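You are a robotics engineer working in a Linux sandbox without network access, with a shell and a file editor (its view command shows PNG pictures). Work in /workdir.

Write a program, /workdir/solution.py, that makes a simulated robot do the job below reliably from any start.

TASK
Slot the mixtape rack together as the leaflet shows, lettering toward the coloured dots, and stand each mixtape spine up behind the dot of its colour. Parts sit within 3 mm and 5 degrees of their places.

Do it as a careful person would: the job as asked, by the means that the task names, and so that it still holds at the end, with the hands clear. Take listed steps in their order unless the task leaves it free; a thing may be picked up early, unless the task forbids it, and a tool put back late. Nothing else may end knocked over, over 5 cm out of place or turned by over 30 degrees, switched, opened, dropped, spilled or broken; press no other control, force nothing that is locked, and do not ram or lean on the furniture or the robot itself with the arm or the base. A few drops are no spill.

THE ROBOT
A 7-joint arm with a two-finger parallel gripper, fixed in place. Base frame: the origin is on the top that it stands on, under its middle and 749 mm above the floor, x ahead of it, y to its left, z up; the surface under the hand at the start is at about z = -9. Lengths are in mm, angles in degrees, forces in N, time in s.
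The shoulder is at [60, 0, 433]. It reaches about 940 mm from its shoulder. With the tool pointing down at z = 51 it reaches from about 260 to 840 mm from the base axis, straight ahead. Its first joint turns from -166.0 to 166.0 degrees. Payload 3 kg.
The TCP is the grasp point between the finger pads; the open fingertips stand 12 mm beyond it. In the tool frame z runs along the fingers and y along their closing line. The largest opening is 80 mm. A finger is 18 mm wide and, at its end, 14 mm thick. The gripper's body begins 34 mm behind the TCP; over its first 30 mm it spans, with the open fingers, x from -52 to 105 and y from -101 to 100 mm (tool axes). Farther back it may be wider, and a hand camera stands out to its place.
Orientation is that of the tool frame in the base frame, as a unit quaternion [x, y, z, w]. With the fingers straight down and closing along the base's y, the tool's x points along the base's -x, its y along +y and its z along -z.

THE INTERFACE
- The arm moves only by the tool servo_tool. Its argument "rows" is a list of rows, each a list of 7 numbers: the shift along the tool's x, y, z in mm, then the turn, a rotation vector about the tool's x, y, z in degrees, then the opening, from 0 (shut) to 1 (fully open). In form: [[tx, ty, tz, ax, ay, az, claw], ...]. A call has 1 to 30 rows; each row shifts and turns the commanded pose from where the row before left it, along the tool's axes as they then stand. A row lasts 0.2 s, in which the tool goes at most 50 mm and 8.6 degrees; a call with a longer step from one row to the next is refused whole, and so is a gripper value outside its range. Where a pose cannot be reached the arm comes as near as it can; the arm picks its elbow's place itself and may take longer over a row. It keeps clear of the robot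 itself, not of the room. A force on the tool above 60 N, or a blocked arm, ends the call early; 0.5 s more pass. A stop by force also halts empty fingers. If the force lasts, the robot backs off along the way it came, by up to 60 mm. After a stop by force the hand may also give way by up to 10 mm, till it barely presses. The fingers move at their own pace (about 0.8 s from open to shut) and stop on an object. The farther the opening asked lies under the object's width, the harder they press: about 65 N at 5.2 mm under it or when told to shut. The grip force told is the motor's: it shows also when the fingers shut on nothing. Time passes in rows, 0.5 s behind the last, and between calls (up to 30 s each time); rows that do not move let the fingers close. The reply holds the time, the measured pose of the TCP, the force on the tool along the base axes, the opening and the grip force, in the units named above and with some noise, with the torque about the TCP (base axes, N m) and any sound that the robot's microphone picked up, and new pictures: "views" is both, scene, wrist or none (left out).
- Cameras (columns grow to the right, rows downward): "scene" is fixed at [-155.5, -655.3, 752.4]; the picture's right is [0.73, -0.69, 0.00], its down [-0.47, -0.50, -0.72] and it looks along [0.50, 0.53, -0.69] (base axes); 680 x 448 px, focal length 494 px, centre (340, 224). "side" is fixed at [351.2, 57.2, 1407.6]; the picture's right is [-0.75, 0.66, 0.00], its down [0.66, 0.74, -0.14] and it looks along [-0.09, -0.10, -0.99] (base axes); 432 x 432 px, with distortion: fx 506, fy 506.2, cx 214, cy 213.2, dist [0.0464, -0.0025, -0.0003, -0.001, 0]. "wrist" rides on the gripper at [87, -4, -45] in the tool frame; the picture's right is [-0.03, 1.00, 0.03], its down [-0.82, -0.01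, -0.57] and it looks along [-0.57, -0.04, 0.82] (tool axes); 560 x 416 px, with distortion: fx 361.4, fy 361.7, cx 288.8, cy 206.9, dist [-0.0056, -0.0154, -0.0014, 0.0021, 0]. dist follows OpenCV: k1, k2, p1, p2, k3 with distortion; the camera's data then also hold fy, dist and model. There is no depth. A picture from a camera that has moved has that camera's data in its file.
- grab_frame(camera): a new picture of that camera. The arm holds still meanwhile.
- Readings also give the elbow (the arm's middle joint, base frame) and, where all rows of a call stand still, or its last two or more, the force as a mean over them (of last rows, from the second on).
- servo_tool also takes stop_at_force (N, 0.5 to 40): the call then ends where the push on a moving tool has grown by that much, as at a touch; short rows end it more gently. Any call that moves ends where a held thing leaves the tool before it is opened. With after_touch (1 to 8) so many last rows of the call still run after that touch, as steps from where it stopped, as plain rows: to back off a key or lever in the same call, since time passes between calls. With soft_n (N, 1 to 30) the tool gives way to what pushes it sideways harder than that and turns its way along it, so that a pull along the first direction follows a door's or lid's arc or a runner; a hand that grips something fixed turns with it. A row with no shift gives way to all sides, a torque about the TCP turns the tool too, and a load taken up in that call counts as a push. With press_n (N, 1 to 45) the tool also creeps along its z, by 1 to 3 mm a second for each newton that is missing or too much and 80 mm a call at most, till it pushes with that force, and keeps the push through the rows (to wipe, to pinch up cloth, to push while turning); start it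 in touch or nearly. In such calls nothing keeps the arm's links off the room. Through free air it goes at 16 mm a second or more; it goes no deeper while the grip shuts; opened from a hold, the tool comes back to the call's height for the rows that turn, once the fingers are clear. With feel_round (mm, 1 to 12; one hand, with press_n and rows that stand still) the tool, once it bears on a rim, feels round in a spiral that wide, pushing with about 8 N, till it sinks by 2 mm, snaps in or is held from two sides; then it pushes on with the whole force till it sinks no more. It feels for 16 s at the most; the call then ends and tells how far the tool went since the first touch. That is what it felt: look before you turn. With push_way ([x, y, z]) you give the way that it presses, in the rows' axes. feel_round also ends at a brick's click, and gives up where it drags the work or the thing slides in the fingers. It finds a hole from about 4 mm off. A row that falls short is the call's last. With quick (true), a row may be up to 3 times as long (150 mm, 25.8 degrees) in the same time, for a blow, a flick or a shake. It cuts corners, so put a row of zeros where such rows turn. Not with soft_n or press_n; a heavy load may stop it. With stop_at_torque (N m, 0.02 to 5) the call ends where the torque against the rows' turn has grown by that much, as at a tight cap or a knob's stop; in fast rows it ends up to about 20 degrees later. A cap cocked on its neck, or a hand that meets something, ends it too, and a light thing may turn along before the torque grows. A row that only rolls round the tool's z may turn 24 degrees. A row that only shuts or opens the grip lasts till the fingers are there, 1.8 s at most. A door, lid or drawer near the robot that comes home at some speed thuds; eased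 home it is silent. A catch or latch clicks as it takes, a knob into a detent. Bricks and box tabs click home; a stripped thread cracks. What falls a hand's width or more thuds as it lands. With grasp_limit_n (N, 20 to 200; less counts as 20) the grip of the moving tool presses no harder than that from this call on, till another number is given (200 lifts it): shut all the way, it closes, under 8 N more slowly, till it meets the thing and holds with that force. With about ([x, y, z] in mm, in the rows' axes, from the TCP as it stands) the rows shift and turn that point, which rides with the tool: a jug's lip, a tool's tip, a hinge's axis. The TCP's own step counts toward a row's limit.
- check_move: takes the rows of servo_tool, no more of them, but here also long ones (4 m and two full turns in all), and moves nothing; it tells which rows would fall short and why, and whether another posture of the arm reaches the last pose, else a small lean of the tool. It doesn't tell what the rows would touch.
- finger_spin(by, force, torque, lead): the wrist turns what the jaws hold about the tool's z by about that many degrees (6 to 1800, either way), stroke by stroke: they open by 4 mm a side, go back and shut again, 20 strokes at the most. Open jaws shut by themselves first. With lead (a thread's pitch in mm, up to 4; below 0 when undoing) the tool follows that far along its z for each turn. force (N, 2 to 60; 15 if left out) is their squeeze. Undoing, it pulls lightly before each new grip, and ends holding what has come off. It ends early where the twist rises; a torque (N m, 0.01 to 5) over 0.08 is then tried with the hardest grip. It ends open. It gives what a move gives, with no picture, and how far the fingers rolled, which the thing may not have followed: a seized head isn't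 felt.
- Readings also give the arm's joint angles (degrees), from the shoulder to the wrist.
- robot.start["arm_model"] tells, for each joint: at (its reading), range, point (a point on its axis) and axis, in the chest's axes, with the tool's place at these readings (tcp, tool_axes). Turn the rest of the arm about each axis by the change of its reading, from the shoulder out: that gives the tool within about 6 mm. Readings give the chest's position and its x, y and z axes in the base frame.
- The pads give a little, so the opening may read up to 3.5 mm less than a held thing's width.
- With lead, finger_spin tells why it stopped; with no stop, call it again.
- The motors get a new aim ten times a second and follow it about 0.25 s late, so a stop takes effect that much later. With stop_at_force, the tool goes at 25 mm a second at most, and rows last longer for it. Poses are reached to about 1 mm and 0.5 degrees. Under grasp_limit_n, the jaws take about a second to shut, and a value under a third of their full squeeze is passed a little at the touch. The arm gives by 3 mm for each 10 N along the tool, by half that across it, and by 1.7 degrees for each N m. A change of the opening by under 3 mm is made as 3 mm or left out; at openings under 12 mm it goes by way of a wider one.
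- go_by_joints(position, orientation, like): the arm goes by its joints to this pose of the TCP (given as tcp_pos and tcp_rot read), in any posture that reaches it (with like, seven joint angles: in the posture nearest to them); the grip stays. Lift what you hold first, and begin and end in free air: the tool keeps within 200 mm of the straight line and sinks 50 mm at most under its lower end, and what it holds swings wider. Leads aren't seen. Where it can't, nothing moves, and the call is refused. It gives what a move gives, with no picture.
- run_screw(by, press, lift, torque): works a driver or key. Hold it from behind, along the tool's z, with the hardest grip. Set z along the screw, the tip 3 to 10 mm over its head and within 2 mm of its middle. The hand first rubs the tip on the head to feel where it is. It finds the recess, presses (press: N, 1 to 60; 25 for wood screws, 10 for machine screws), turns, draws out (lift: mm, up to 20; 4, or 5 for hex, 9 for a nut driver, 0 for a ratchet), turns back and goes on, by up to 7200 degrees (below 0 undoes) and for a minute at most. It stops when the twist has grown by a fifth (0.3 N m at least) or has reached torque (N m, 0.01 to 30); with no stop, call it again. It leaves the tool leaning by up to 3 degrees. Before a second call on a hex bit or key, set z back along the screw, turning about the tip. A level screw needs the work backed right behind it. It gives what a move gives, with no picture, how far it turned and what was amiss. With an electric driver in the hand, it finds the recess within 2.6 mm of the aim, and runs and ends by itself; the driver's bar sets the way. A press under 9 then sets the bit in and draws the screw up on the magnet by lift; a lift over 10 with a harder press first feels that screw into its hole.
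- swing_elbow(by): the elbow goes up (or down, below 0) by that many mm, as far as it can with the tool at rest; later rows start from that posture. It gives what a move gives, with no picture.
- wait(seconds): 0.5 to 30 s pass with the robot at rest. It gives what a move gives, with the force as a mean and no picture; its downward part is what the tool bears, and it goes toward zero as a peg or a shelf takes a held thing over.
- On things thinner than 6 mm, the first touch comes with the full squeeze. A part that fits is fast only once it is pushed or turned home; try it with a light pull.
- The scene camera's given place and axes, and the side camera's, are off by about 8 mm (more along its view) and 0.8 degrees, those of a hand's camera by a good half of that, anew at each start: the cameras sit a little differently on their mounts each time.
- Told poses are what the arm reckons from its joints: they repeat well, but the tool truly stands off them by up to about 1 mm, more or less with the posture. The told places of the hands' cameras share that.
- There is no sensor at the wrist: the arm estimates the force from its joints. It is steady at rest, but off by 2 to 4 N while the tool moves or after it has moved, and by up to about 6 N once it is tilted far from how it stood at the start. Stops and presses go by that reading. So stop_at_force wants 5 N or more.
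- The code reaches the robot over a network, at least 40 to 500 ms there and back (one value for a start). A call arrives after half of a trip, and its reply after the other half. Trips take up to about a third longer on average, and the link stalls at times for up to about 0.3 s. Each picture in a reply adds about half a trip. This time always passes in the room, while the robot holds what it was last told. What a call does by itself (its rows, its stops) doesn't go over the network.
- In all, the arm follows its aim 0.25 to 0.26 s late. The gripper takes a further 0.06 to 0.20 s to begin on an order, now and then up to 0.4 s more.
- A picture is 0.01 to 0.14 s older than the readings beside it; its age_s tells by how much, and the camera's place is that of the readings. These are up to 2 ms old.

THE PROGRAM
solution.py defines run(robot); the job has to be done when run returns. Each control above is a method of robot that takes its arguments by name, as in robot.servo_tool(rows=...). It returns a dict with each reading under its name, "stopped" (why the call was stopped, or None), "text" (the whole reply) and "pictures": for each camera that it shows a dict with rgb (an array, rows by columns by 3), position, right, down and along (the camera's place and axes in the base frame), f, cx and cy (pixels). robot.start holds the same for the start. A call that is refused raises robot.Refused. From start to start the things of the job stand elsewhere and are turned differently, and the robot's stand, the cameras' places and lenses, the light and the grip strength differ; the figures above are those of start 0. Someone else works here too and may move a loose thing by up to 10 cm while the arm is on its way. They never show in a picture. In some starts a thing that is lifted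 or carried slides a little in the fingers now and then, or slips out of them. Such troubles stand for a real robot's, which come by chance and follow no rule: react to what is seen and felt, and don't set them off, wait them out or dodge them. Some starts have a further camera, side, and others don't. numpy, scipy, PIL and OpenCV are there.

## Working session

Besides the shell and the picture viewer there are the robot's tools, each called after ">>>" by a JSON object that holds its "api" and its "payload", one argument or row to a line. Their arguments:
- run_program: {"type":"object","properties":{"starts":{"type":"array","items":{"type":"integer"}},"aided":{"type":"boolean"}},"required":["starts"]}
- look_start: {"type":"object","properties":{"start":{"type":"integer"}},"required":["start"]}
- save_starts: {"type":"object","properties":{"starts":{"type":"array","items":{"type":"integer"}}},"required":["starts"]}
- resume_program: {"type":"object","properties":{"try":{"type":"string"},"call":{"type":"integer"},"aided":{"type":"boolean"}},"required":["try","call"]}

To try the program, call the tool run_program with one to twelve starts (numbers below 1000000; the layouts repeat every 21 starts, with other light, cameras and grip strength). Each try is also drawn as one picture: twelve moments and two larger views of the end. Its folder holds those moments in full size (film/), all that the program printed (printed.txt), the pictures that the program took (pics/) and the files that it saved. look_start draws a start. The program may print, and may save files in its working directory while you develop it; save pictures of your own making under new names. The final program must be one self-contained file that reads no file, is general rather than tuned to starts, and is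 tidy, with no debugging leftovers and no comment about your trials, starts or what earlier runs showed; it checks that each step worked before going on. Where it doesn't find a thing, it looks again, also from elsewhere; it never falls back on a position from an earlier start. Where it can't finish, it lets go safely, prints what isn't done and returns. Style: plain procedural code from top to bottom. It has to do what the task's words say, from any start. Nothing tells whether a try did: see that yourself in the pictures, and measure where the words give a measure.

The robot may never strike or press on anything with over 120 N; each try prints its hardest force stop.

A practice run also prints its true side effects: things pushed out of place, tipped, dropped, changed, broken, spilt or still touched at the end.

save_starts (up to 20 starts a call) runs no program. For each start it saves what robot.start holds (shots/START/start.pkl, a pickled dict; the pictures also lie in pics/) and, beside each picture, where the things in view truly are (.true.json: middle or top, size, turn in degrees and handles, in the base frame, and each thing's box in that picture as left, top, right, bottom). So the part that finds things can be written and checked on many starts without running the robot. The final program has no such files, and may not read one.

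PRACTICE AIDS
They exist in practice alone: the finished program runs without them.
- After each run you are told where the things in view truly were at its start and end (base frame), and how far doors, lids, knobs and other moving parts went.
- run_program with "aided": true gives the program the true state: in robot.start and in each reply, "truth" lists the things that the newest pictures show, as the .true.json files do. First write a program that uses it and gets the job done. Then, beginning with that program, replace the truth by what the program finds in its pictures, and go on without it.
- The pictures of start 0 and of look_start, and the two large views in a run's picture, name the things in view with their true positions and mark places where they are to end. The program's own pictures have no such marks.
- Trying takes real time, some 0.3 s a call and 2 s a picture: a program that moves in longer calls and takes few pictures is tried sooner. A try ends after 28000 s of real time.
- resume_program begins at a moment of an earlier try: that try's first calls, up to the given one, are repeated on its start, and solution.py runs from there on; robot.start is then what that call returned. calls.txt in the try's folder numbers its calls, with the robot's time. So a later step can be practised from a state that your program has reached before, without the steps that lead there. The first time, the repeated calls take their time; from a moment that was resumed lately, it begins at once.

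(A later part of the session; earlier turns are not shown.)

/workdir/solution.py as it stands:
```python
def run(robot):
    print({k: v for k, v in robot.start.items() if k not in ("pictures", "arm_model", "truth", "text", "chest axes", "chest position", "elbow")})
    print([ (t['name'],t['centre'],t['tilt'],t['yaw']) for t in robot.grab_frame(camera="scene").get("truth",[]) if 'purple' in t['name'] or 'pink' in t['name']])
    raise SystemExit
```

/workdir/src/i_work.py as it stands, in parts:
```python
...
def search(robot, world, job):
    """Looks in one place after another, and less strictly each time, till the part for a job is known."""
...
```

View /workdir/tmp/m.png

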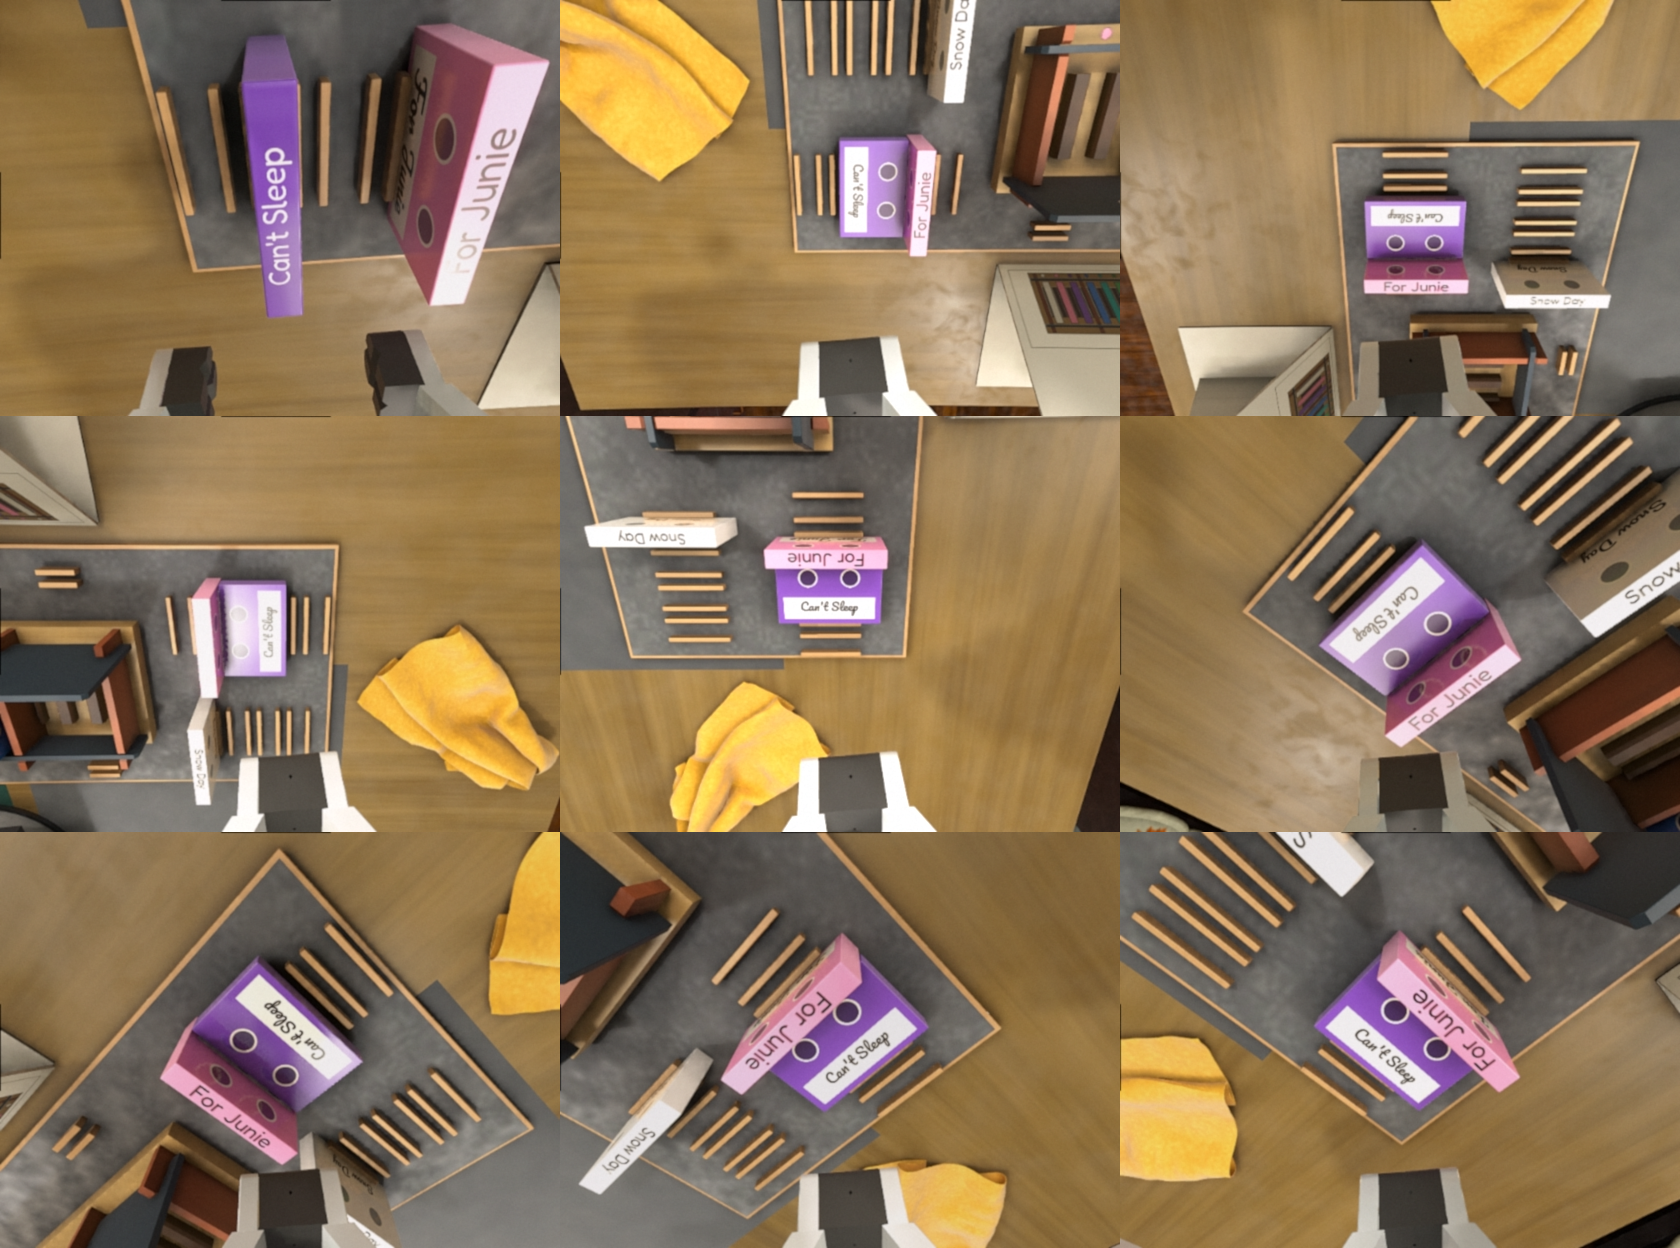

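>>> {"api": "resume_program", "payload": {
  "try": "039_start143",
  "call": 31,
  "aided": true
}}

```text
start 143: the program ran to its end; ended at 81 s after 1 calls; force stops 0; side effects: none; picture: runs/044_start143/film.png
truly, at the start (base frame, mm): rack divider middle [341.0, 243.0, 33.0], turned 174.0 degrees; rack divider middle [336.0, 198.0, 33.0], turned 174.0 degrees; rack divider middle [331.0, 152.0, 33.0], turned 174.0 degrees; rack divider middle [326.0, 107.0, 33.0], turned 174.0 degrees; front rail middle [178.0, -101.0, 21.0], turned 84.0 degrees; rack sign middle [427.0, -128.0, 52.0], turned 84.0 degrees; red mixtape middle [334.0, -489.0, 38.0], turned 174.0 degrees; orange mixtape middle [198.0, -420.0, 38.0], turned 174.0 degrees; yellow mixtape middle [342.0, -418.0, 38.0], turned 174.0 degrees; green mixtape middle [195.0, -384.0, 38.0], turned 174.0 degrees; teal mixtape middle [349.0, -346.0, 38.0], turned 174.0 degrees; blue mixtape middle [194.0, -456.0, 38.0], turned 174.0 degrees; purple mixtape middle [338.0, -454.0, 38.0], turned 174.0 degrees; pink mixtape middle [346.0, -382.0, 38.0], turned 174.0 degrees; white mixtape middle [206.0, -348.0, 38.0], turned 174.0 degrees; duster middle [182.0, -664.0, 10.0], its own corners [[127.0, -638.0, 7.0], [124.0, -720.0, -5.0], [270.0, -608.0, -5.0], [225.0, -531.0, -3.0]], 32% lying open
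truly, at the end (base frame, mm): rack divider middle [341.0, 243.0, 33.0], turned 174.0 degrees; rack divider middle [336.0, 198.0, 33.0], turned 174.0 degrees; rack divider middle [331.0, 152.0, 33.0], turned 174.0 degrees; rack divider middle [326.0, 107.0, 33.0], turned 174.0 degrees; front rail middle [178.0, -101.0, 21.0], turned 84.0 degrees; rack sign middle [427.0, -128.0, 52.0], turned 84.0 degrees; red mixtape middle [334.0, -489.0, 38.0], turned 174.0 degrees; orange mixtape middle [198.0, -420.0, 38.0], turned 174.0 degrees; yellow mixtape middle [342.0, -418.0, 38.0], turned 174.0 degrees; green mixtape middle [195.0, -384.0, 38.0], turned 174.0 degrees; teal mixtape middle [349.0, -346.0, 38.0], turned 174.0 degrees; blue mixtape middle [194.0, -456.0, 38.0], turned 174.0 degrees; purple mixtape middle [338.0, -454.0, 38.0], turned 174.0 degrees; pink mixtape middle [346.0, -382.0, 38.0], turned 174.0 degrees; white mixtape middle [206.0, -348.0, 38.0], turned 174.0 degrees; tape rack base middle [303.0, -115.0, 20.0], turned -96.0 degrees
{'stopped': None, 'time_s': 80.8, 'tcp_pos': [303.3, -96.4, 121.3], 'tcp_rot': [0.306, 0.952, 0.001, 0.0], 'force': [1.1, -0.8, -0.9], 'mean force': [1.01, -0.8, -0.9], 'wrist_torque': [0.13, 0.13, 0.14], 'gripper_width': 43.6, 'gripper_force': 0.0, 'joint angles': [-36.8, 16.1, 27.0, 172.3, 46.4, -9.8, -21.0], "joints allow a turn about the tool's z of": [180.0, -190.0]}
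[('purple mixtape', [338.0, -454.0, 38.0], 0, 174.0), ('pink mixtape', [346.0, -382.0, 38.0], 0, 174.0)]
```

```bash
cd /workdir && awk 'BEGIN{p=0}{d=$2-p;p=$2; if($1>30&&$1<376){ if(substr($4,1,2)=="gr") printf "[%s] ",$1; else printf "%s%.1f ",(substr($4,1,2)=="go"?"g":""),d}} END{print ""}' runs/039_start143/calls.txt | fold -s -w 200
```

```text
10.1 g1.8 g1.8 g1.1 [35] 1.4 1.8 1.0 1.1 1.8 1.4 2.4 5.6 g2.3 [45] 4.2 [47] 3.0 2.0 1.5 4.2 2.3 1.2 2.1 1.4 [56] 3.6 g2.1 g1.7 [60] 1.5 1.8 1.0 1.0 1.9 1.2 2.4 5.6 g1.8 [70] 4.4 [72] 3.1 2.2 1.5 4.4 
2.2 1.2 2.0 1.4 [81] 4.6 g1.9 g1.6 [85] 1.3 1.8 1.0 1.1 1.8 1.4 2.2 5.7 g2.0 [95] 4.2 [97] 2.4 2.0 1.4 4.4 2.3 1.2 2.0 1.4 [106] 4.2 g2.0 g1.8 [110] 1.3 1.8 1.0 1.0 1.9 1.2 2.2 5.8 g1.5 [120] 4.1 
[122] 2.7 2.2 1.4 4.2 2.3 1.2 2.1 1.4 [131] g3.4 [133] g6.9 [135] g2.6 [137] g5.1 [139] 3.6 g3.0 [142] 1.3 1.8 1.0 1.1 1.8 1.2 2.4 6.6 g1.4 g5.1 [153] 3.8 [155] 2.4 2.8 1.6 5.0 2.2 1.2 2.0 1.5 g5.7 
[165] g6.7 [167] g4.7 g1.2 [170] g5.2 [172] 2.8 g5.3 [175] 1.4 1.8 1.0 1.0 1.9 1.2 2.2 5.7 g2.3 [185] 3.8 [187] 2.4 3.0 2.0 2.0 2.0 2.7 5.9 1.4 2.1 1.4 g2.9 [199] g6.8 [201] 31.5 g2.8 [204] 1.5 1.8 
1.1 1.0 1.8 1.4 2.5 5.8 g3.6 [214] 3.8 [216] 2.1 6.6 0.8 2.6 1.9 2.1 2.0 1.6 [225] 6.6 g1.6 g3.1 g1.0 [230] 1.5 1.8 1.0 1.1 1.8 1.2 2.2 6.4 g1.4 g4.7 [241] 3.8 [243] 2.1 6.7 1.0 2.8 1.7 1.2 2.0 1.4 
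[252] g3.0 g3.8 [255] g3.0 g1.0 [258] 5.1 g3.7 g0.9 [262] 1.3 1.9 1.0 1.0 1.9 1.2 2.4 6.4 g4.4 g2.1 [273] 6.1 [275] 2.1 6.6 0.8 2.5 2.1 2.3 3.5 1.5 2.0 1.4 [286] 7.2 g3.0 g5.1 g1.7 [291] 1.8 1.8 1.0 
1.1 1.8 1.2 2.2 5.8 g4.3 [301] 4.0 [303] 1.9 6.6 0.9 2.6 1.8 2.1 2.0 1.4 [312] 3.5 g1.8 g2.3 [316] 1.4 1.9 1.0 1.0 1.8 1.2 2.6 6.4 g1.1 g2.6 [327] 3.8 [329] 2.1 6.6 0.8 2.8 1.8 1.5 2.1 1.4 [338] 5.4 
g3.4 g1.6 [342] 1.5 1.9 1.0 1.0 1.8 1.4 2.2 5.8 g3.8 [352] 5.4 [354] 2.4 6.6 2.6 2.1 1.2 2.0 1.5 [362] 4.7 g1.5 g4.3 [366] 1.3 1.8 1.0 1.0 1.8 1.3 2.4 5.0 2.8 
```

>>> {"api": "resume_program", "payload": {
  "try": "039_start143",
  "call": 210,
  "aided": true
}}

```text
start 143: the program ran to its end; ended at 479 s after 1 calls; force stops 0; side effects: wj mix red is still touched; picture: runs/045_start143/film.png
truly, at the start (base frame, mm): rack divider middle [341.0, 243.0, 33.0], turned 174.0 degrees; rack divider middle [336.0, 198.0, 33.0], turned 174.0 degrees; rack divider middle [331.0, 152.0, 33.0], turned 174.0 degrees; rack divider middle [326.0, 107.0, 33.0], turned 174.0 degrees; front rail middle [178.0, -101.0, 21.0], turned 84.0 degrees; rack sign middle [427.0, -128.0, 52.0], turned 84.0 degrees; red mixtape middle [334.0, -489.0, 38.0], turned 174.0 degrees; orange mixtape middle [198.0, -420.0, 38.0], turned 174.0 degrees; yellow mixtape middle [342.0, -418.0, 38.0], turned 174.0 degrees; green mixtape middle [195.0, -384.0, 38.0], turned 174.0 degrees; teal mixtape middle [349.0, -346.0, 38.0], turned 174.0 degrees; blue mixtape middle [194.0, -456.0, 38.0], turned 174.0 degrees; purple mixtape middle [338.0, -454.0, 38.0], turned 174.0 degrees; pink mixtape middle [346.0, -382.0, 38.0], turned 174.0 degrees; white mixtape middle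 [206.0, -348.0, 38.0], turned 174.0 degrees; duster middle [182.0, -664.0, 10.0], its own corners [[127.0, -638.0, 7.0], [124.0, -720.0, -5.0], [270.0, -608.0, -5.0], [225.0, -531.0, -3.0]], 32% lying open
truly, at the end (base frame, mm): rack divider middle [320.0, 45.0, 38.0], turned 175.0 degrees; rack divider middle [310.0, -61.0, 38.0], turned 175.0 degrees; rack divider middle [301.0, -167.0, 38.0], turned 175.0 degrees; rack divider middle [291.0, -273.0, 38.0], turned 175.0 degrees; front rail middle [248.0, -109.0, 50.0], turned 85.0 degrees; rack sign middle [363.0, -119.0, 80.0], turned -95.0 degrees; red mixtape middle [334.0, -489.0, 38.0], turned 174.0 degrees; orange mixtape middle [198.0, -420.0, 38.0], turned 174.0 degrees; yellow mixtape middle [342.0, -418.0, 38.0], turned 174.0 degrees; green mixtape middle [195.0, -384.0, 38.0], turned 174.0 degrees; teal mixtape middle [350.0, -346.0, 38.0], turned 174.0 degrees; blue mixtape middle [194.0, -456.0, 38.0], turned 174.0 degrees; purple mixtape middle [338.0, -454.0, 38.0], turned 174.0 degrees; pink mixtape middle [346.0, -382.0, 38.0], turned 174.0 degrees; white mixtape middle [206.0, -348.0, 38.0], turned 174.0 degrees; duster middle [182.0, -664.0, 10.0], its own corners [[127.0, -638.0, 7.0], [124.0, -720.0, -5.0], [270.0, -608.0, -5.0], [225.0, -531.0, -3.0]], 32% lying open
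{'stopped': None, 'time_s': 478.9, 'tcp_pos': [320.0, -486.9, 66.0], 'tcp_rot': [0.052, 0.995, -0.005, 0.085], 'force': [1.1, -0.6, 1.2], 'mean force': [1.34, -0.41, 1.62], 'wrist_torque': [-0.03, 0.14, 0.07], 'gripper_width': 16.2, 'gripper_force': 22.0, 'joint angles': [-71.2, 41.8, 8.9, 124.0, 14.0, 9.7, -72.4], "joints allow a turn about the tool's z of": [230.0, -190.0]}
[('purple mixtape', [338.0, -454.0, 38.0], 0, 174.0), ('pink mixtape', [346.0, -382.0, 38.0], 0, 174.0)]
```

>>> {"api": "resume_program", "payload": {
  "try": "039_start143",
  "call": 280,
  "aided": true
}}

```text
start 143: the program ran to its end; ended at 636 s after 1 calls; force stops 0; side effects: wj mix yellow is still touched; wj mix orange is still touched; picture: runs/046_start143/film.png
truly, at the start (base frame, mm): rack divider middle [341.0, 243.0, 33.0], turned 174.0 degrees; rack divider middle [336.0, 198.0, 33.0], turned 174.0 degrees; rack divider middle [331.0, 152.0, 33.0], turned 174.0 degrees; rack divider middle [326.0, 107.0, 33.0], turned 174.0 degrees; front rail middle [178.0, -101.0, 21.0], turned 84.0 degrees; rack sign middle [427.0, -128.0, 52.0], turned 84.0 degrees; red mixtape middle [334.0, -489.0, 38.0], turned 174.0 degrees; orange mixtape middle [198.0, -420.0, 38.0], turned 174.0 degrees; yellow mixtape middle [342.0, -418.0, 38.0], turned 174.0 degrees; green mixtape middle [195.0, -384.0, 38.0], turned 174.0 degrees; teal mixtape middle [349.0, -346.0, 38.0], turned 174.0 degrees; blue mixtape middle [194.0, -456.0, 38.0], turned 174.0 degrees; purple mixtape middle [338.0, -454.0, 38.0], turned 174.0 degrees; pink mixtape middle [346.0, -382.0, 38.0], turned 174.0 degrees; white mixtape middle [206.0, -348.0, 38.0], turned 174.0 degrees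; duster middle [182.0, -664.0, 10.0], its own corners [[127.0, -638.0, 7.0], [124.0, -720.0, -5.0], [270.0, -608.0, -5.0], [225.0, -531.0, -3.0]], 32% lying open
truly, at the end (base frame, mm): rack divider middle [319.0, 45.0, 38.0], turned 175.0 degrees; rack divider middle [310.0, -61.0, 38.0], turned 175.0 degrees; rack divider middle [300.0, -167.0, 38.0], turned 175.0 degrees; rack divider middle [291.0, -273.0, 38.0], turned 175.0 degrees; front rail middle [247.0, -109.0, 50.0], turned 85.0 degrees; rack sign middle [363.0, -119.0, 80.0], turned -95.0 degrees; red mixtape middle [317.0, 25.0, 58.0], turned -5.0 degrees; orange mixtape middle [307.0, -3.0, 79.0], turned -8.0 degrees; yellow mixtape middle [311.0, -41.0, 61.0], turned 174.0 degrees; green mixtape middle [195.0, -384.0, 38.0], turned 174.0 degrees; teal mixtape middle [349.0, -346.0, 38.0], turned 174.0 degrees; blue mixtape middle [194.0, -456.0, 38.0], turned 174.0 degrees; purple mixtape middle [338.0, -454.0, 38.0], turned 174.0 degrees; pink mixtape middle [346.0, -382.0, 38.0], turned 174.0 degrees; white mixtape middle [206.0, -348.0, 38.0], turned 174.0 degrees; tape rack base middle [305.0, -114.0, 20.0], turned -95.0 degrees
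{'stopped': "stopped in row 3: the force on the tool changed by as much as was asked; the commanded pose now lies on the row's line, as far along as the tool got", 'time_s': 635.5, 'tcp_pos': [295.7, -40.6, 90.4], 'tcp_rot': [0.052, 0.995, 0.005, -0.09], 'force': [0.6, 2.3, 1.2], 'wrist_torque': [-0.03, 0.13, 0.25], 'gripper_width': 16.2, 'gripper_force': 21.9, 'joint angles': [87.0, 58.5, -59.9, 163.0, 97.5, 55.8, -61.1], "joints allow a turn about the tool's z of": [180.0, -150.0], 'stopped in row 3': "the force on the tool changed by as much as was asked; the commanded pose now lies on the row's line, as far along as the tool got"}
[('purple mixtape', [338.0, -454.0, 38.0], 0, 174.0), ('pink mixtape', [346.0, -382.0, 38.0], 0, 174.0)]
```

```bash
cd /workdir && python3 -c "
import cv2,numpy as np
P='runs/039_start143/pics/%d_wrist.png'
I=[cv2.imread(P%n) for n in (284,293,297,316,318,330)]
cv2.imwrite('tmp/m.png',np.vstack([np.hstack(I[i:i+3]) for i in (0,3)]))
"
```

```text
(no output)
```

View /workdir/tmp/m.png

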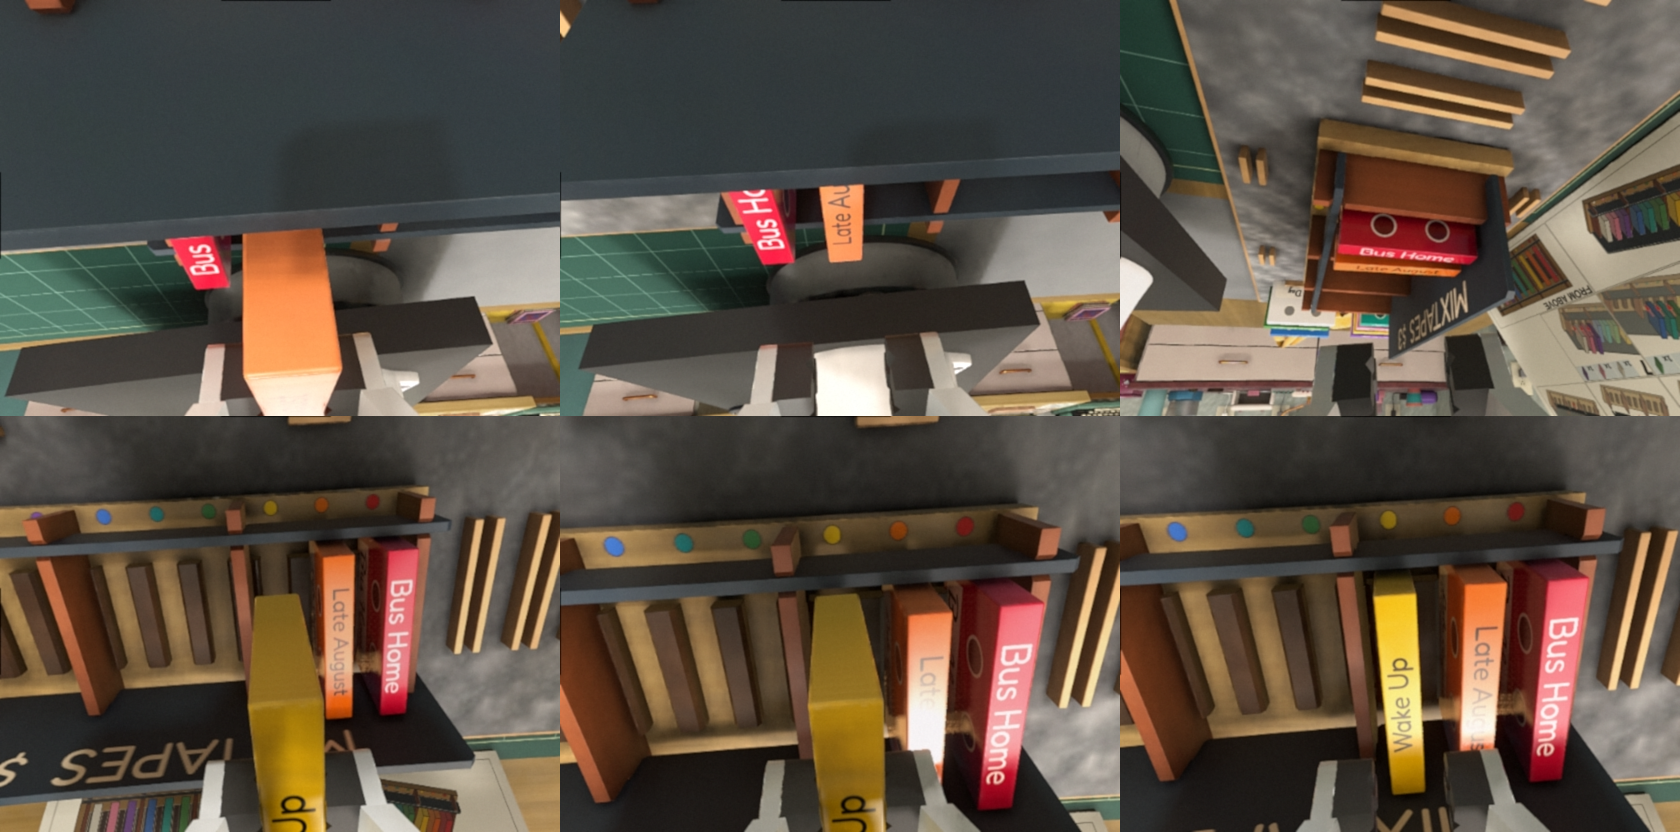

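>>> {"api": "resume_program", "payload": {
  "try": "039_start143",
  "call": 282,
  "aided": true
}}

```text
start 143: the program ran to its end; ended at 641 s after 1 calls; force stops 0; side effects: wj mix yellow is still touched; wj mix orange is still touched; picture: runs/047_start143/film.png
truly, at the start (base frame, mm): rack divider middle [341.0, 243.0, 33.0], turned 174.0 degrees; rack divider middle [336.0, 198.0, 33.0], turned 174.0 degrees; rack divider middle [331.0, 152.0, 33.0], turned 174.0 degrees; rack divider middle [326.0, 107.0, 33.0], turned 174.0 degrees; front rail middle [178.0, -101.0, 21.0], turned 84.0 degrees; rack sign middle [427.0, -128.0, 52.0], turned 84.0 degrees; red mixtape middle [334.0, -489.0, 38.0], turned 174.0 degrees; orange mixtape middle [198.0, -420.0, 38.0], turned 174.0 degrees; yellow mixtape middle [342.0, -418.0, 38.0], turned 174.0 degrees; green mixtape middle [195.0, -384.0, 38.0], turned 174.0 degrees; teal mixtape middle [349.0, -346.0, 38.0], turned 174.0 degrees; blue mixtape middle [194.0, -456.0, 38.0], turned 174.0 degrees; purple mixtape middle [338.0, -454.0, 38.0], turned 174.0 degrees; pink mixtape middle [346.0, -382.0, 38.0], turned 174.0 degrees; white mixtape middle [206.0, -348.0, 38.0], turned 174.0 degrees; duster middle [182.0, -664.0, 10.0], its own corners [[127.0, -638.0, 7.0], [124.0, -720.0, -5.0], [270.0, -608.0, -5.0], [225.0, -531.0, -3.0]], 32% lying open
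truly, at the end (base frame, mm): rack divider middle [319.0, 45.0, 38.0], turned 175.0 degrees; rack divider middle [310.0, -61.0, 38.0], turned 175.0 degrees; rack divider middle [300.0, -167.0, 38.0], turned 175.0 degrees; rack divider middle [291.0, -273.0, 38.0], turned 175.0 degrees; front rail middle [247.0, -109.0, 50.0], turned 85.0 degrees; rack sign middle [363.0, -119.0, 80.0], turned -95.0 degrees; red mixtape middle [317.0, 25.0, 58.0], turned -5.0 degrees; orange mixtape middle [307.0, -3.0, 79.0], turned -8.0 degrees; yellow mixtape middle [311.0, -42.0, 60.0], turned 174.0 degrees; green mixtape middle [195.0, -384.0, 38.0], turned 174.0 degrees; teal mixtape middle [349.0, -346.0, 38.0], turned 174.0 degrees; blue mixtape middle [194.0, -456.0, 38.0], turned 174.0 degrees; purple mixtape middle [338.0, -454.0, 38.0], turned 174.0 degrees; pink mixtape middle [346.0, -382.0, 38.0], turned 174.0 degrees; white mixtape middle [206.0, -348.0, 38.0], turned 174.0 degrees; tape rack base middle [305.0, -114.0, 20.0], turned -95.0 degrees
{'stopped': "stopped in row 11: the force on the tool changed by as much as was asked; the commanded pose now lies on the row's line, as far along as the tool got", 'time_s': 640.8, 'tcp_pos': [296.0, -41.6, 89.0], 'tcp_rot': [0.05, 0.994, 0.014, -0.093], 'force': [0.1, 0.1, 1.0], 'wrist_torque': [0.18, 0.07, 0.33], 'gripper_width': 16.2, 'gripper_force': 21.9, 'joint angles': [85.3, 58.1, -59.8, 162.5, 97.0, 56.2, -62.3], "joints allow a turn about the tool's z of": [180.0, -150.0], 'stopped in row 11': "the force on the tool changed by as much as was asked; the commanded pose now lies on the row's line, as far along as the tool got"}
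[('purple mixtape', [338.0, -454.0, 38.0], 0, 174.0), ('pink mixtape', [346.0, -382.0, 38.0], 0, 174.0)]
```

```bash
cd /workdir && ls runs/047_start143/film runs/047_start143/pics; python3 -c "
import cv2,numpy as np
I=cv2.imread('runs/047_start143/film.png');print(I.shape)
cv2.imwrite('tmp/m.png',cv2.resize(I[-400:],None,fx=1.4,fy=1.4))
"
```

```text
runs/047_start143/film:
00_634s.png
01_634s.png
02_634s.png
03_641s.png
04_641s.png
05_641s.png
06_641s.png
07_641s.png
08_641s.png
09_641s.png
10_641s.png
11_641s.png

runs/047_start143/pics:
333_scene.json
333_scene.png
(1000, 1280, 3)
```

View /workdir/tmp/m.png

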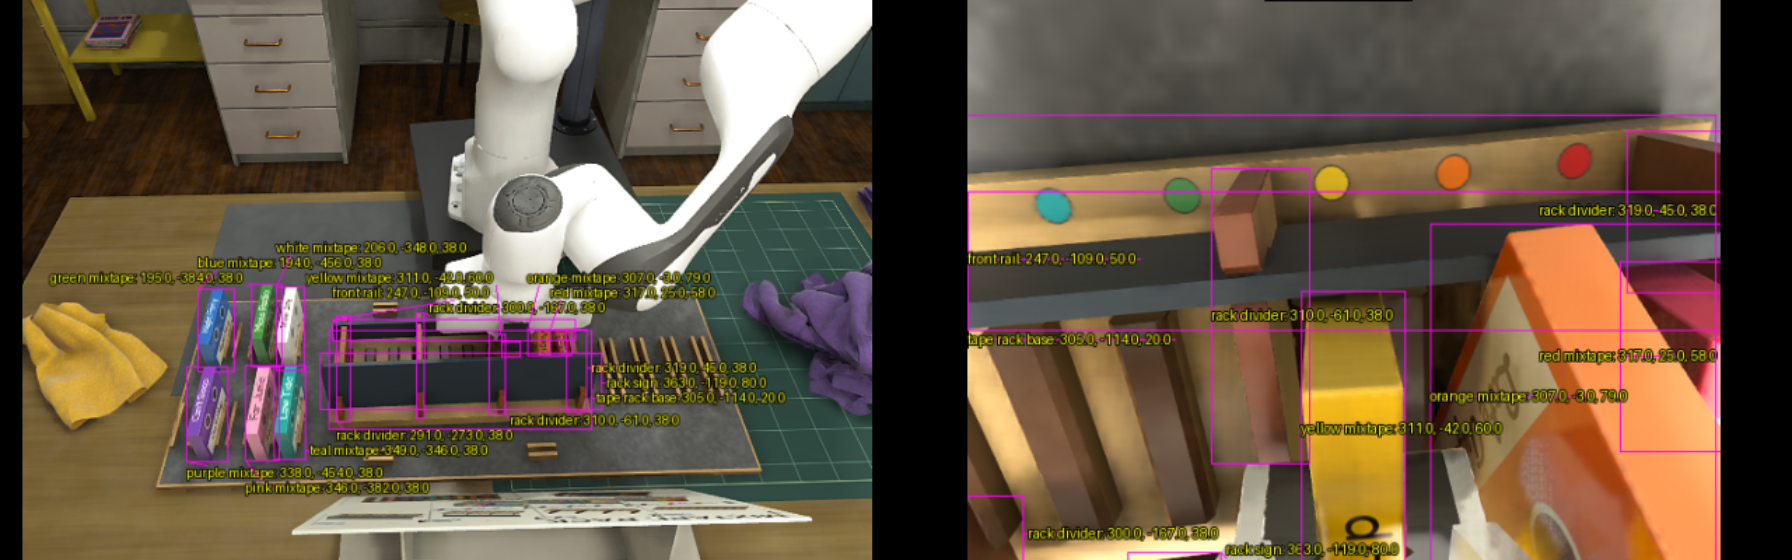

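```bash
cd /workdir && cp tmp/final_039.py solution.py && python3 - <<'E'
import glob,re,numpy as np
tot={};rows=[]
for f in sorted(glob.glob('runs/0[2-4]*/log.txt')):
    if f<'runs/025': continue
    kind=None;cur=None
    for l in open(f):
        if l.startswith('take '): kind=l.split()[1]
        m=re.match(r'\s+(end|pressed \d+) \[([^\]]*)\] (\S+)',l)
        if m:
            z=-float(m.group(2).split()[2])
            if m.group(1)=='end': cur=[f[5:-8],kind,[z],False];rows.append(cur)
            else: cur[2].append(z)
            if 'passed its limit' in l: cur[3]=True
for k in('divider','sign','rail','tape'):
    R=[r for r in rows if r[1]==k]
    print(k,len(R),'presses',np.bincount([len(r[2])-1 for r in R]),'limit',sum(r[3] for r in R))
for r in rows:
    if (r[1]=='tape' and len(r[2])>1) or len(r[2])>2: print(r)
E
grep -h -o -E 'passed its limit at [0-9]+ N' runs/*/log.txt | sort | uniq -c; grep -n -B4 -E '!!.*passed its limit at (6[5-9]|[7-9][0-9]|1[0-9][0-9]) N' runs/*/log.txt | cut -c1-230
```

```text
divider 392 presses [  3 370  14   5] limit 0
sign 77 presses [ 0 73  1  3] limit 0
rail 78 presses [ 0 65 10  3] limit 0
tape 696 presses [659  21   1  15] limit 1
['026_start42', 'divider', [4.5, 4.2, 0.6], False]
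['026_start43', 'divider', [8.8, 7.7, 6.3, 4.8], False]
['026_start46', 'rail', [17.4, 17.2, 15.7, -0.2], False]
['026_start48', 'rail', [3.6, 3.4, 2.5, -0.6], False]
['026_start49', 'sign', [1.3, 1.1, 0.9], False]
['026_start51', 'rail', [12.3, 7.9, 0.8], False]
['026_start59', 'rail', [7.0, 3.2, 0.3], False]
['026_start62', 'rail', [16.7, 9.2, 0.4], False]
['029_start54', 'divider', [0.8, 1.2, 0.8], False]
['029_start54', 'tape', [7.2, 0.2], False]
['029_start54', 'tape', [6.8, -0.2], False]
['029_start54', 'tape', [2.6, -0.4], False]
['029_start70', 'sign', [1.2, 1.2, 1.1, 0.9], False]
['030_start64', 'divider', [12.5, 11.9, -0.8], False]
['031_start85', 'tape', [1.6, 1.2, 1.2, 0.9], False]
['031_start86', 'divider', [11.9, 11.0, -2.1], False]
['031_start86', 'divider', [11.9, 11.2, -0.3], False]
['031_start86', 'tape', [5.5, 0.0], False]
['031_start86', 'tape', [7.1, 1.0], False]
['031_start86', 'tape', [6.9, 0.2], False]
['031_start86', 'tape', [7.3, 0.6], False]
['033_start90', 'rail', [17.6, 2.3, 0.7], False]
['033_start91', 'tape', [5.4, 1.4, 1.2, 0.9], False]
['033_start92', 'rail', [16.8, 16.5, -0.5], False]
['033_start94', 'rail', [17.2, 8.7, 8.1, -0.9], False]
['033_start95', 'divider', [13.0, 12.6, -0.4], False]
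['033_start95', 'tape', [1.1, 0.8], False]
['033_start96', 'divider', [9.2, 8.6, 8.1, -2.7], False]
['033_start99', 'tape', [1.0, 0.4], False]
['034_start101', 'divider', [12.4, 2.2, 2.1, 1.9], False]
['034_start102', 'rail', [14.9, 10.9, -0.0], False]
['034_start105', 'rail', [12.0, 2.2, 0.4], False]
['034_start106', 'sign', [10.8, 10.7, 7.7, 7.5], False]
['034_start107', 'tape', [2.2, -0.8], False]
['034_start111', 'tape', [1.4, 0.7], False]
['034_start112', 'tape', [1.3, 0.1], False]
['034_start112', 'tape', [1.5, 0.5], False]
['034_start116', 'divider', [10.7, 10.1, -1.6], False]
['034_start116', 'tape', [1.9, 1.5, 1.5, 1.7], False]
['035_start104', 'rail', [16.2, 16.0, 0.4], False]
['035_start104', 'tape', [1.4, 1.4, 1.3, 0.6], False]
['035_start104', 'tape', [1.1, 0.7], False]
['035_start104', 'tape', [0.8, 1.0, 0.8, -1.6], True]
['035_start105', 'sign', [5.4, 5.3, 1.5, 1.5], False]
['035_start105', 'rail', [3.4, 3.4, 0.4], False]
['035_start107', 'tape', [1.5, 1.2, 1.5, 1.4], False]
['035_start108', 'tape', [1.6, 1.1, 1.1, 1.1], False]
['035_start112', 'tape', [2.2, 1.4, 1.1], False]
['035_start112', 'tape', [1.2, 1.2, 1.2, 1.1], False]
['035_start112', 'tape', [0.7, 0.3], False]
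['035_start112', 'tape', [1.9, 1.1], False]
['035_start116', 'tape', [1.5, 1.6, 1.5, 1.4], False]
['036_start118', 'divider', [13.3, 12.5, 1.2, -4.3], False]
['037_start120', 'tape', [4.8, 4.8, 4.4, 4.6], False]
['037_start120', 'tape', [4.1, 3.9, 3.5, 3.7], False]
['037_start121', 'tape', [5.4, 5.5, 2.6, 2.3], False]
['037_start125', 'tape', [2.2, 2.1, 2.2, 2.1], False]
['037_start125', 'tape', [2.3, -0.7], False]
['037_start128', 'divider', [13.1, 11.5, -1.4], False]
['037_start129', 'tape', [1.2, 1.0, 1.0, 0.9], False]
['037_start130', 'tape', [6.0, 0.8], False]
['037_start131', 'tape', [5.3, -0.4], False]
['038_start1016', 'tape', [2.3, 0.9], False]
['038_start1018', 'tape', [1.2, 0.6], False]
['038_start1020', 'divider', [12.5, 1.4, 0.6], False]
['038_start1020', 'divider', [12.7, 12.7, 11.7, 9.6], False]
['038_start1020', 'divider', [12.6, 1.8, 0.8], False]
['038_start1020', 'tape', [4.1, 3.7, 3.0, 2.5], False]
['040_start139', 'divider', [12.0, 8.5, 0.1], False]
['040_start139', 'divider', [13.0, 11.4, -0.0], False]
['040_start139', 'divider', [12.6, 3.6, -0.0], False]
['040_start139', 'divider', [12.6, 3.7, -0.6], False]
['040_start143', 'rail', [14.8, 14.2, -8.2], False]
      1 passed its limit at 100 N
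     47 passed its limit at 60 N
      2 passed its limit at 61 N
      3 passed its limit at 62 N
      1 passed its limit at 66 N
      2 passed its limit at 67 N
      2 passed its limit at 69 N
runs/026_start51/log.txt-192- snap 45 t 506.6
runs/026_start51/log.txt-193-  refit base  [0.0 -0.3 -0.3 0.0 0.0 -0.0] 0.9 1222
runs/026_start51/log.txt-194-  refit rail  [-1.2 0.1 1.4 -0.1 -0.2 -0.0] 0.97 113
runs/026_start51/log.txt-195-  misfit [-1.2 0.2 0.6 -1.2 0.0 2.1]
runs/026_start51/log.txt:196:  !! 528.2 {'stopped in row 18': 'the force on the tool passed its limit at 66 N (the readings are from after the stop); the commanded pose is now the measured o [269.2, -83.0, 82.7]
--
runs/026_start54/log.txt-246- snap 60 t 714.8
runs/026_start54/log.txt-247-  refit tape held [-0.1 -0.2 0.3 0.1 -0.1 -0.1] 0.94 23
runs/026_start54/log.txt-248-  true [0.3 -0.1 0.4] 0 0.688
runs/026_start54/log.txt-249-  end [0.3 0.2 -6.9 0.1 -0.0 -0.0] STOP [0.1, 0.8, 0.4]
runs/026_start54/log.txt:250:  !! 734.1 {'stopped in row 25': 'the force on the tool passed its limit at 67 N (the readings are from after the stop); the commanded pose is now the measured o [309.5, -26.1, 83.6]
--
runs/031_start86/log.txt-458- snap 109 t 1358.0
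runs/031_start86/log.txt-459-  refit tape held [0.3 0.1 0.5 -0.1 0.2 -0.0] 0.98 21
runs/031_start86/log.txt-460-  true [0.2 -0.8 -0.3] 1 1.525
runs/031_start86/log.txt-461-  end [0.1 -0.0 0.9 0.1 -0.2 0.2] STOP [2.2, -2.7, -7.2]
runs/031_start86/log.txt:462:  !! 1375.6 {'stopped in row 1': 'the force on the tool passed its limit at 100 N (the readings are from after the stop); the commanded pose is now the measured o [207.7, -275.6, 87.3]
--
runs/033_start90/log.txt-431- snap 84 t 886.1
runs/033_start90/log.txt-432- snap 85 t 888.0
runs/033_start90/log.txt-433- snap 86 t 893.7
runs/033_start90/log.txt-434-  refit tape  [-8.0 -0.0 -2.3 -0.1 -0.1 -0.2] 0.79 138
runs/033_start90/log.txt:435:  !! 916.2 {'stopped in row 4': 'the force on the tool passed its limit at 69 N (the readings are from after the stop); the commanded pose is now the measured on [302.7, 197.4, 37.7]
```

```bash
cd /workdir; cmp solution.py tmp/final_039.py && sed -n '445,480p' runs/031_start86/log.txt | cut -c1-260; echo; sed -n '590,612p' runs/038_start1020/log.txt | cut -c1-260; grep -n 'def finger_room' -A10 src/h_grasp.py
```

```text
 snap 106 t 1314.9
  refit base  [0.2 0.0 -0.3 0.0 -0.1 -0.0] 0.84 377
  refit tape  [-0.2 0.0 0.2 0.1 0.3 0.2] 1.0 19
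  misfit [-0.2 -0.2 0.5 -0.2 0.2 0.0]
take tape [-14.0 0.0 63.5 -180.0 0.0 0.0] 0.0 1 8 3.8
 snap 107 t 1328.7
  refit tape  [-0.2 -0.5 0.2 -0.3 -0.1 -0.1] 0.99 28
  width 16.2 16.5 [-1.1, -1.2, 2.2]
  lifted [-0.3, -0.9, 1.7] 16.2 None
 snap 108 t 1351.0
  refit tape held [0.1 0.2 -0.5 -0.5 -0.1 -0.2] 0.95 21
  true [0.2 0.6 0.2] 1 1.525
  refit base  [-0.4 -0.1 -0.1 0.0 0.1 0.0] 0.81 292
 snap 109 t 1358.0
  refit tape held [0.3 0.1 0.5 -0.1 0.2 -0.0] 0.98 21
  true [0.2 -0.8 -0.3] 1 1.525
  end [0.1 -0.0 0.9 0.1 -0.2 0.2] STOP [2.2, -2.7, -7.2]
  !! 1375.6 {'stopped in row 1': 'the force on the tool passed its limit at 100 N (the readings are from after the stop); the commanded pose is now the measured o [207.7, -275.6, 87.3]
 snap 110 t 1379.7
  refit base  [-2.6 -1.0 0.4 -0.1 -0.1 -0.8] 0.71 301
  refit base  [-2.6 -1.0 0.4 -0.0 -0.1 -0.8] 0.71 301
  refit tape  [-0.0 -0.2 2.6 0.1 -2.9 0.6] 0.86 25
  misfit [0.0 -0.8 -0.1 -0.1 0.4 5.3]
 snap 111 t 1389.2
 snap 112 t 1393.1
  refit base  [0.2 -0.1 -0.1 -0.1 0.1 -0.1] 0.82 936
  refit tape  [-3.2 0.3 -0.2 0.5 0.0 0.5] 0.97 56
  misfit [-3.2 -0.2 -0.1 -3.2 0.7 -0.2]
TROUBLE the mixtape for dot 6 it doesn't sit right [117.1 -328.6 246.2 60.4 -166.8 -9.1]
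 snap 113 t 1404.5
 snap 114 t 1408.0
 snap 115 t 1411.3
 snap 116 t 1418.1
  refit base  [-0.2 0.3 -0.4 0.0 0.0 0.1] 0.86 1629
  refit tape  [-0.2 -0.3 0.4 0.2 0.5 0.3] 0.88 122
  refit tape  [-0.2 -0.8 0.6 -0.4 -0.1 -0.2] 0.93 81

  refit tape  [-0.2 -0.0 -0.6 0.0 0.1 0.0] 0.95 156
take tape [0.0 0.0 60.3 0.0 180.0 0.0] -0.0 0 8 1.3
 snap 124 t 1502.8
  refit tape  [0.4 0.3 0.0 0.5 -0.2 -0.0] 1.0 28
  width 14.9 15.8 [0.2, -0.4, 0.2]
  lifted [-0.5, -0.9, -1.5] 14.9 None
 snap 125 t 1528.7
  refit tape held [-0.1 0.2 0.3 -0.3 -0.2 0.0] 1.0 18
  true [0.4 -0.5 0.1] 1 0.714
  refit base  [0.1 -0.3 0.2 -0.0 0.1 -0.1] 0.79 334
 snap 126 t 1534.9
  refit tape held [-0.1 0.0 0.2 -0.0 -0.1 -0.0] 1.0 18
  true [-0.3 -0.7 0.6] 0 0.714
  end [0.1 0.3 -0.1 0.2 -0.4 0.2] STOP [0.8, 0.3, -2.1]
  !! 1551.2 {'stopped in row 1': 'the force on the tool passed its limit at 60 N (the readings are from after the stop); the commanded pose is now the measured on [317.7, -240.5, 83.3]
 snap 127 t 1555.1
  refit base  [-0.7 0.2 0.0 -0.0 -0.0 -0.1] 0.82 312
  refit tape  [0.2 -0.0 0.0 0.4 0.1 -0.2] 1.0 21
  misfit [0.2 0.2 0.1 0.2 -0.2 -0.1]
take tape [0.0 0.0 60.3 -180.0 0.0 0.0] 0.0 1 8 0.7
 snap 128 t 1561.8
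  refit tape  [-0.3 0.1 -0.3 -0.0 0.4 0.1] 1.0 28
  width 14.9 15.8 [0.1, 0.6, 0.3]
45:def finger_room(world, thing, tool, width):
46-    """How much wider than a part the fingers open round it: at most till they stand half way to its neighbours."""
47-    boxes = surroundings(world, thing)
48-    return next((room for room in (15, 11, 8, 5.5, 4.5)
49-                 if box_gap([tool], fingers(width + 2 * room)[:1], boxes)[0] > -1), 3.5)
50-
51-
52-def standing_places(world, thing):
53-    """Poses on the tray's flat spots, with their prices.
54-
55-    A part that is far from upright may be stood on end first, if a slanting grip on its top edge can follow there.
```

```bash
cd /workdir && python3 - <<'E'
import glob,re,collections
C=collections.defaultdict(list)
for f in sorted(glob.glob('runs/*/log.txt')):
    L=open(f).read().split('\n')
    for i,l in enumerate(L):
        m=re.search(r'!!.*passed its limit at (\d+) N',l)
        if m:
            j=i+1
            while '!!' in L[j]: j+=1
            k=i-1
            while '!!' in L[k]: k-=1
            C[(L[k].split()[0],L[j].split()[0] if L[j].split() else '')].append((f[5:-8],int(m.group(1))))
for k,v in C.items(): print(k,len(v),v[-8:])
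E
```

```text
('cand', 'level') 1 [('019_start7', 60)]
('cand', 'felt') 29 [('036_start115', 60), ('036_start115', 60), ('036_start119', 60), ('037_start123', 62), ('037_start123', 60), ('037_start131', 62), ('038_start1014', 60), ('038_start1022', 60)]
('misfit', 'felt') 2 [('026_start51', 62), ('026_start51', 66)]
('end', 'pressed') 1 [('026_start54', 67)]
('end', 'snap') 4 [('031_start72', 60), ('031_start86', 100), ('033_start91', 60), ('038_start1020', 60)]
('refit', 'dragged') 6 [('031_start84', 60), ('033_start90', 69), ('034_start105', 60), ('034_start106', 60), ('034_start106', 60), ('034_start107', 60)]
('other', 'dragged') 2 [('033_start90', 60), ('033_start90', 61)]
('stuck', 'stuck') 1 [('034_start103', 60)]
('pressed', 'pressed') 1 [('035_start104', 60)]
```

```bash
cd /workdir && cat > tmp/ts.py <<'E'
import glob,re,sys,numpy as np
Z=[];M=[];S=[];T=0
for f in sorted(sum([glob.glob('runs/%s_*/log.txt'%a) for a in sys.argv[1:]],[])):
    kind=None;want=False
    for l in open(f):
        if l.startswith('take '): kind=l.split()[1]
        if kind!='tape': continue
        m=re.match(r'\s+end \[([^\]]*)\] (\S+)',l)
        if m: Z.append(-float(m.group(1).split()[2]));S.append(m.group(2)!='None');want=True
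        m=re.match(r'\s+misfit \[([^\]]*)\]',l)
        if m and want: M.append([float(x) for x in m.group(1).split()]);want=False
        T+="doesn't sit right" in l
Z=np.array(Z);M=np.array(M)
print(len(Z),'stopped',np.mean(S).round(2),'left',np.percentile(Z,[1,5,25,50,75,90,95,99]).round(1),'sit wrong',T)
print('misfit',np.percentile(abs(M),[50,90,99,100],axis=0).round(1))
E
python3 tmp/ts.py 035 036 037 038 040; grep -n "doesn't sit right" -B7 runs/03[5-8]*/log.txt | grep -e misfit -e TROUBLE | cut -c1-150
```

```text
287 stopped 0.63 left [-1.2 -0.8 -0.3  0.   0.5  1.   2.3 19.2] sit wrong 2
misfit [[0.4 0.2 0.2 0.4 0.2 0.1]
 [1.3 0.4 0.4 1.3 0.5 0.4]
 [2.6 0.8 0.7 2.6 0.9 1.1]
 [3.7 0.9 6.  3.7 0.9 6.3]]
runs/035_start113/log.txt-1329-  misfit [3.3 0.3 0.7 3.3 0.1 -0.3]
runs/035_start113/log.txt-1334-  misfit [3.2 0.7 0.8 3.2 0.4 -0.4]
runs/035_start113/log.txt:1335:TROUBLE the mixtape for dot 9 it doesn't sit right [120.4 -423.8 249.9 -29.3 175.0 -2.1]
runs/038_start1020/log.txt-712-  misfit [0.1 -4.0 4.4 0.0 -0.1 1.2]
runs/038_start1020/log.txt-718-  misfit [0.2 -4.1 4.4 0.0 0.0 1.2]
runs/038_start1020/log.txt:719:TROUBLE the mixtape for dot 5 it doesn't sit right [231.0 -249.5 230.0 -76.2 145.7 18.0]
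```

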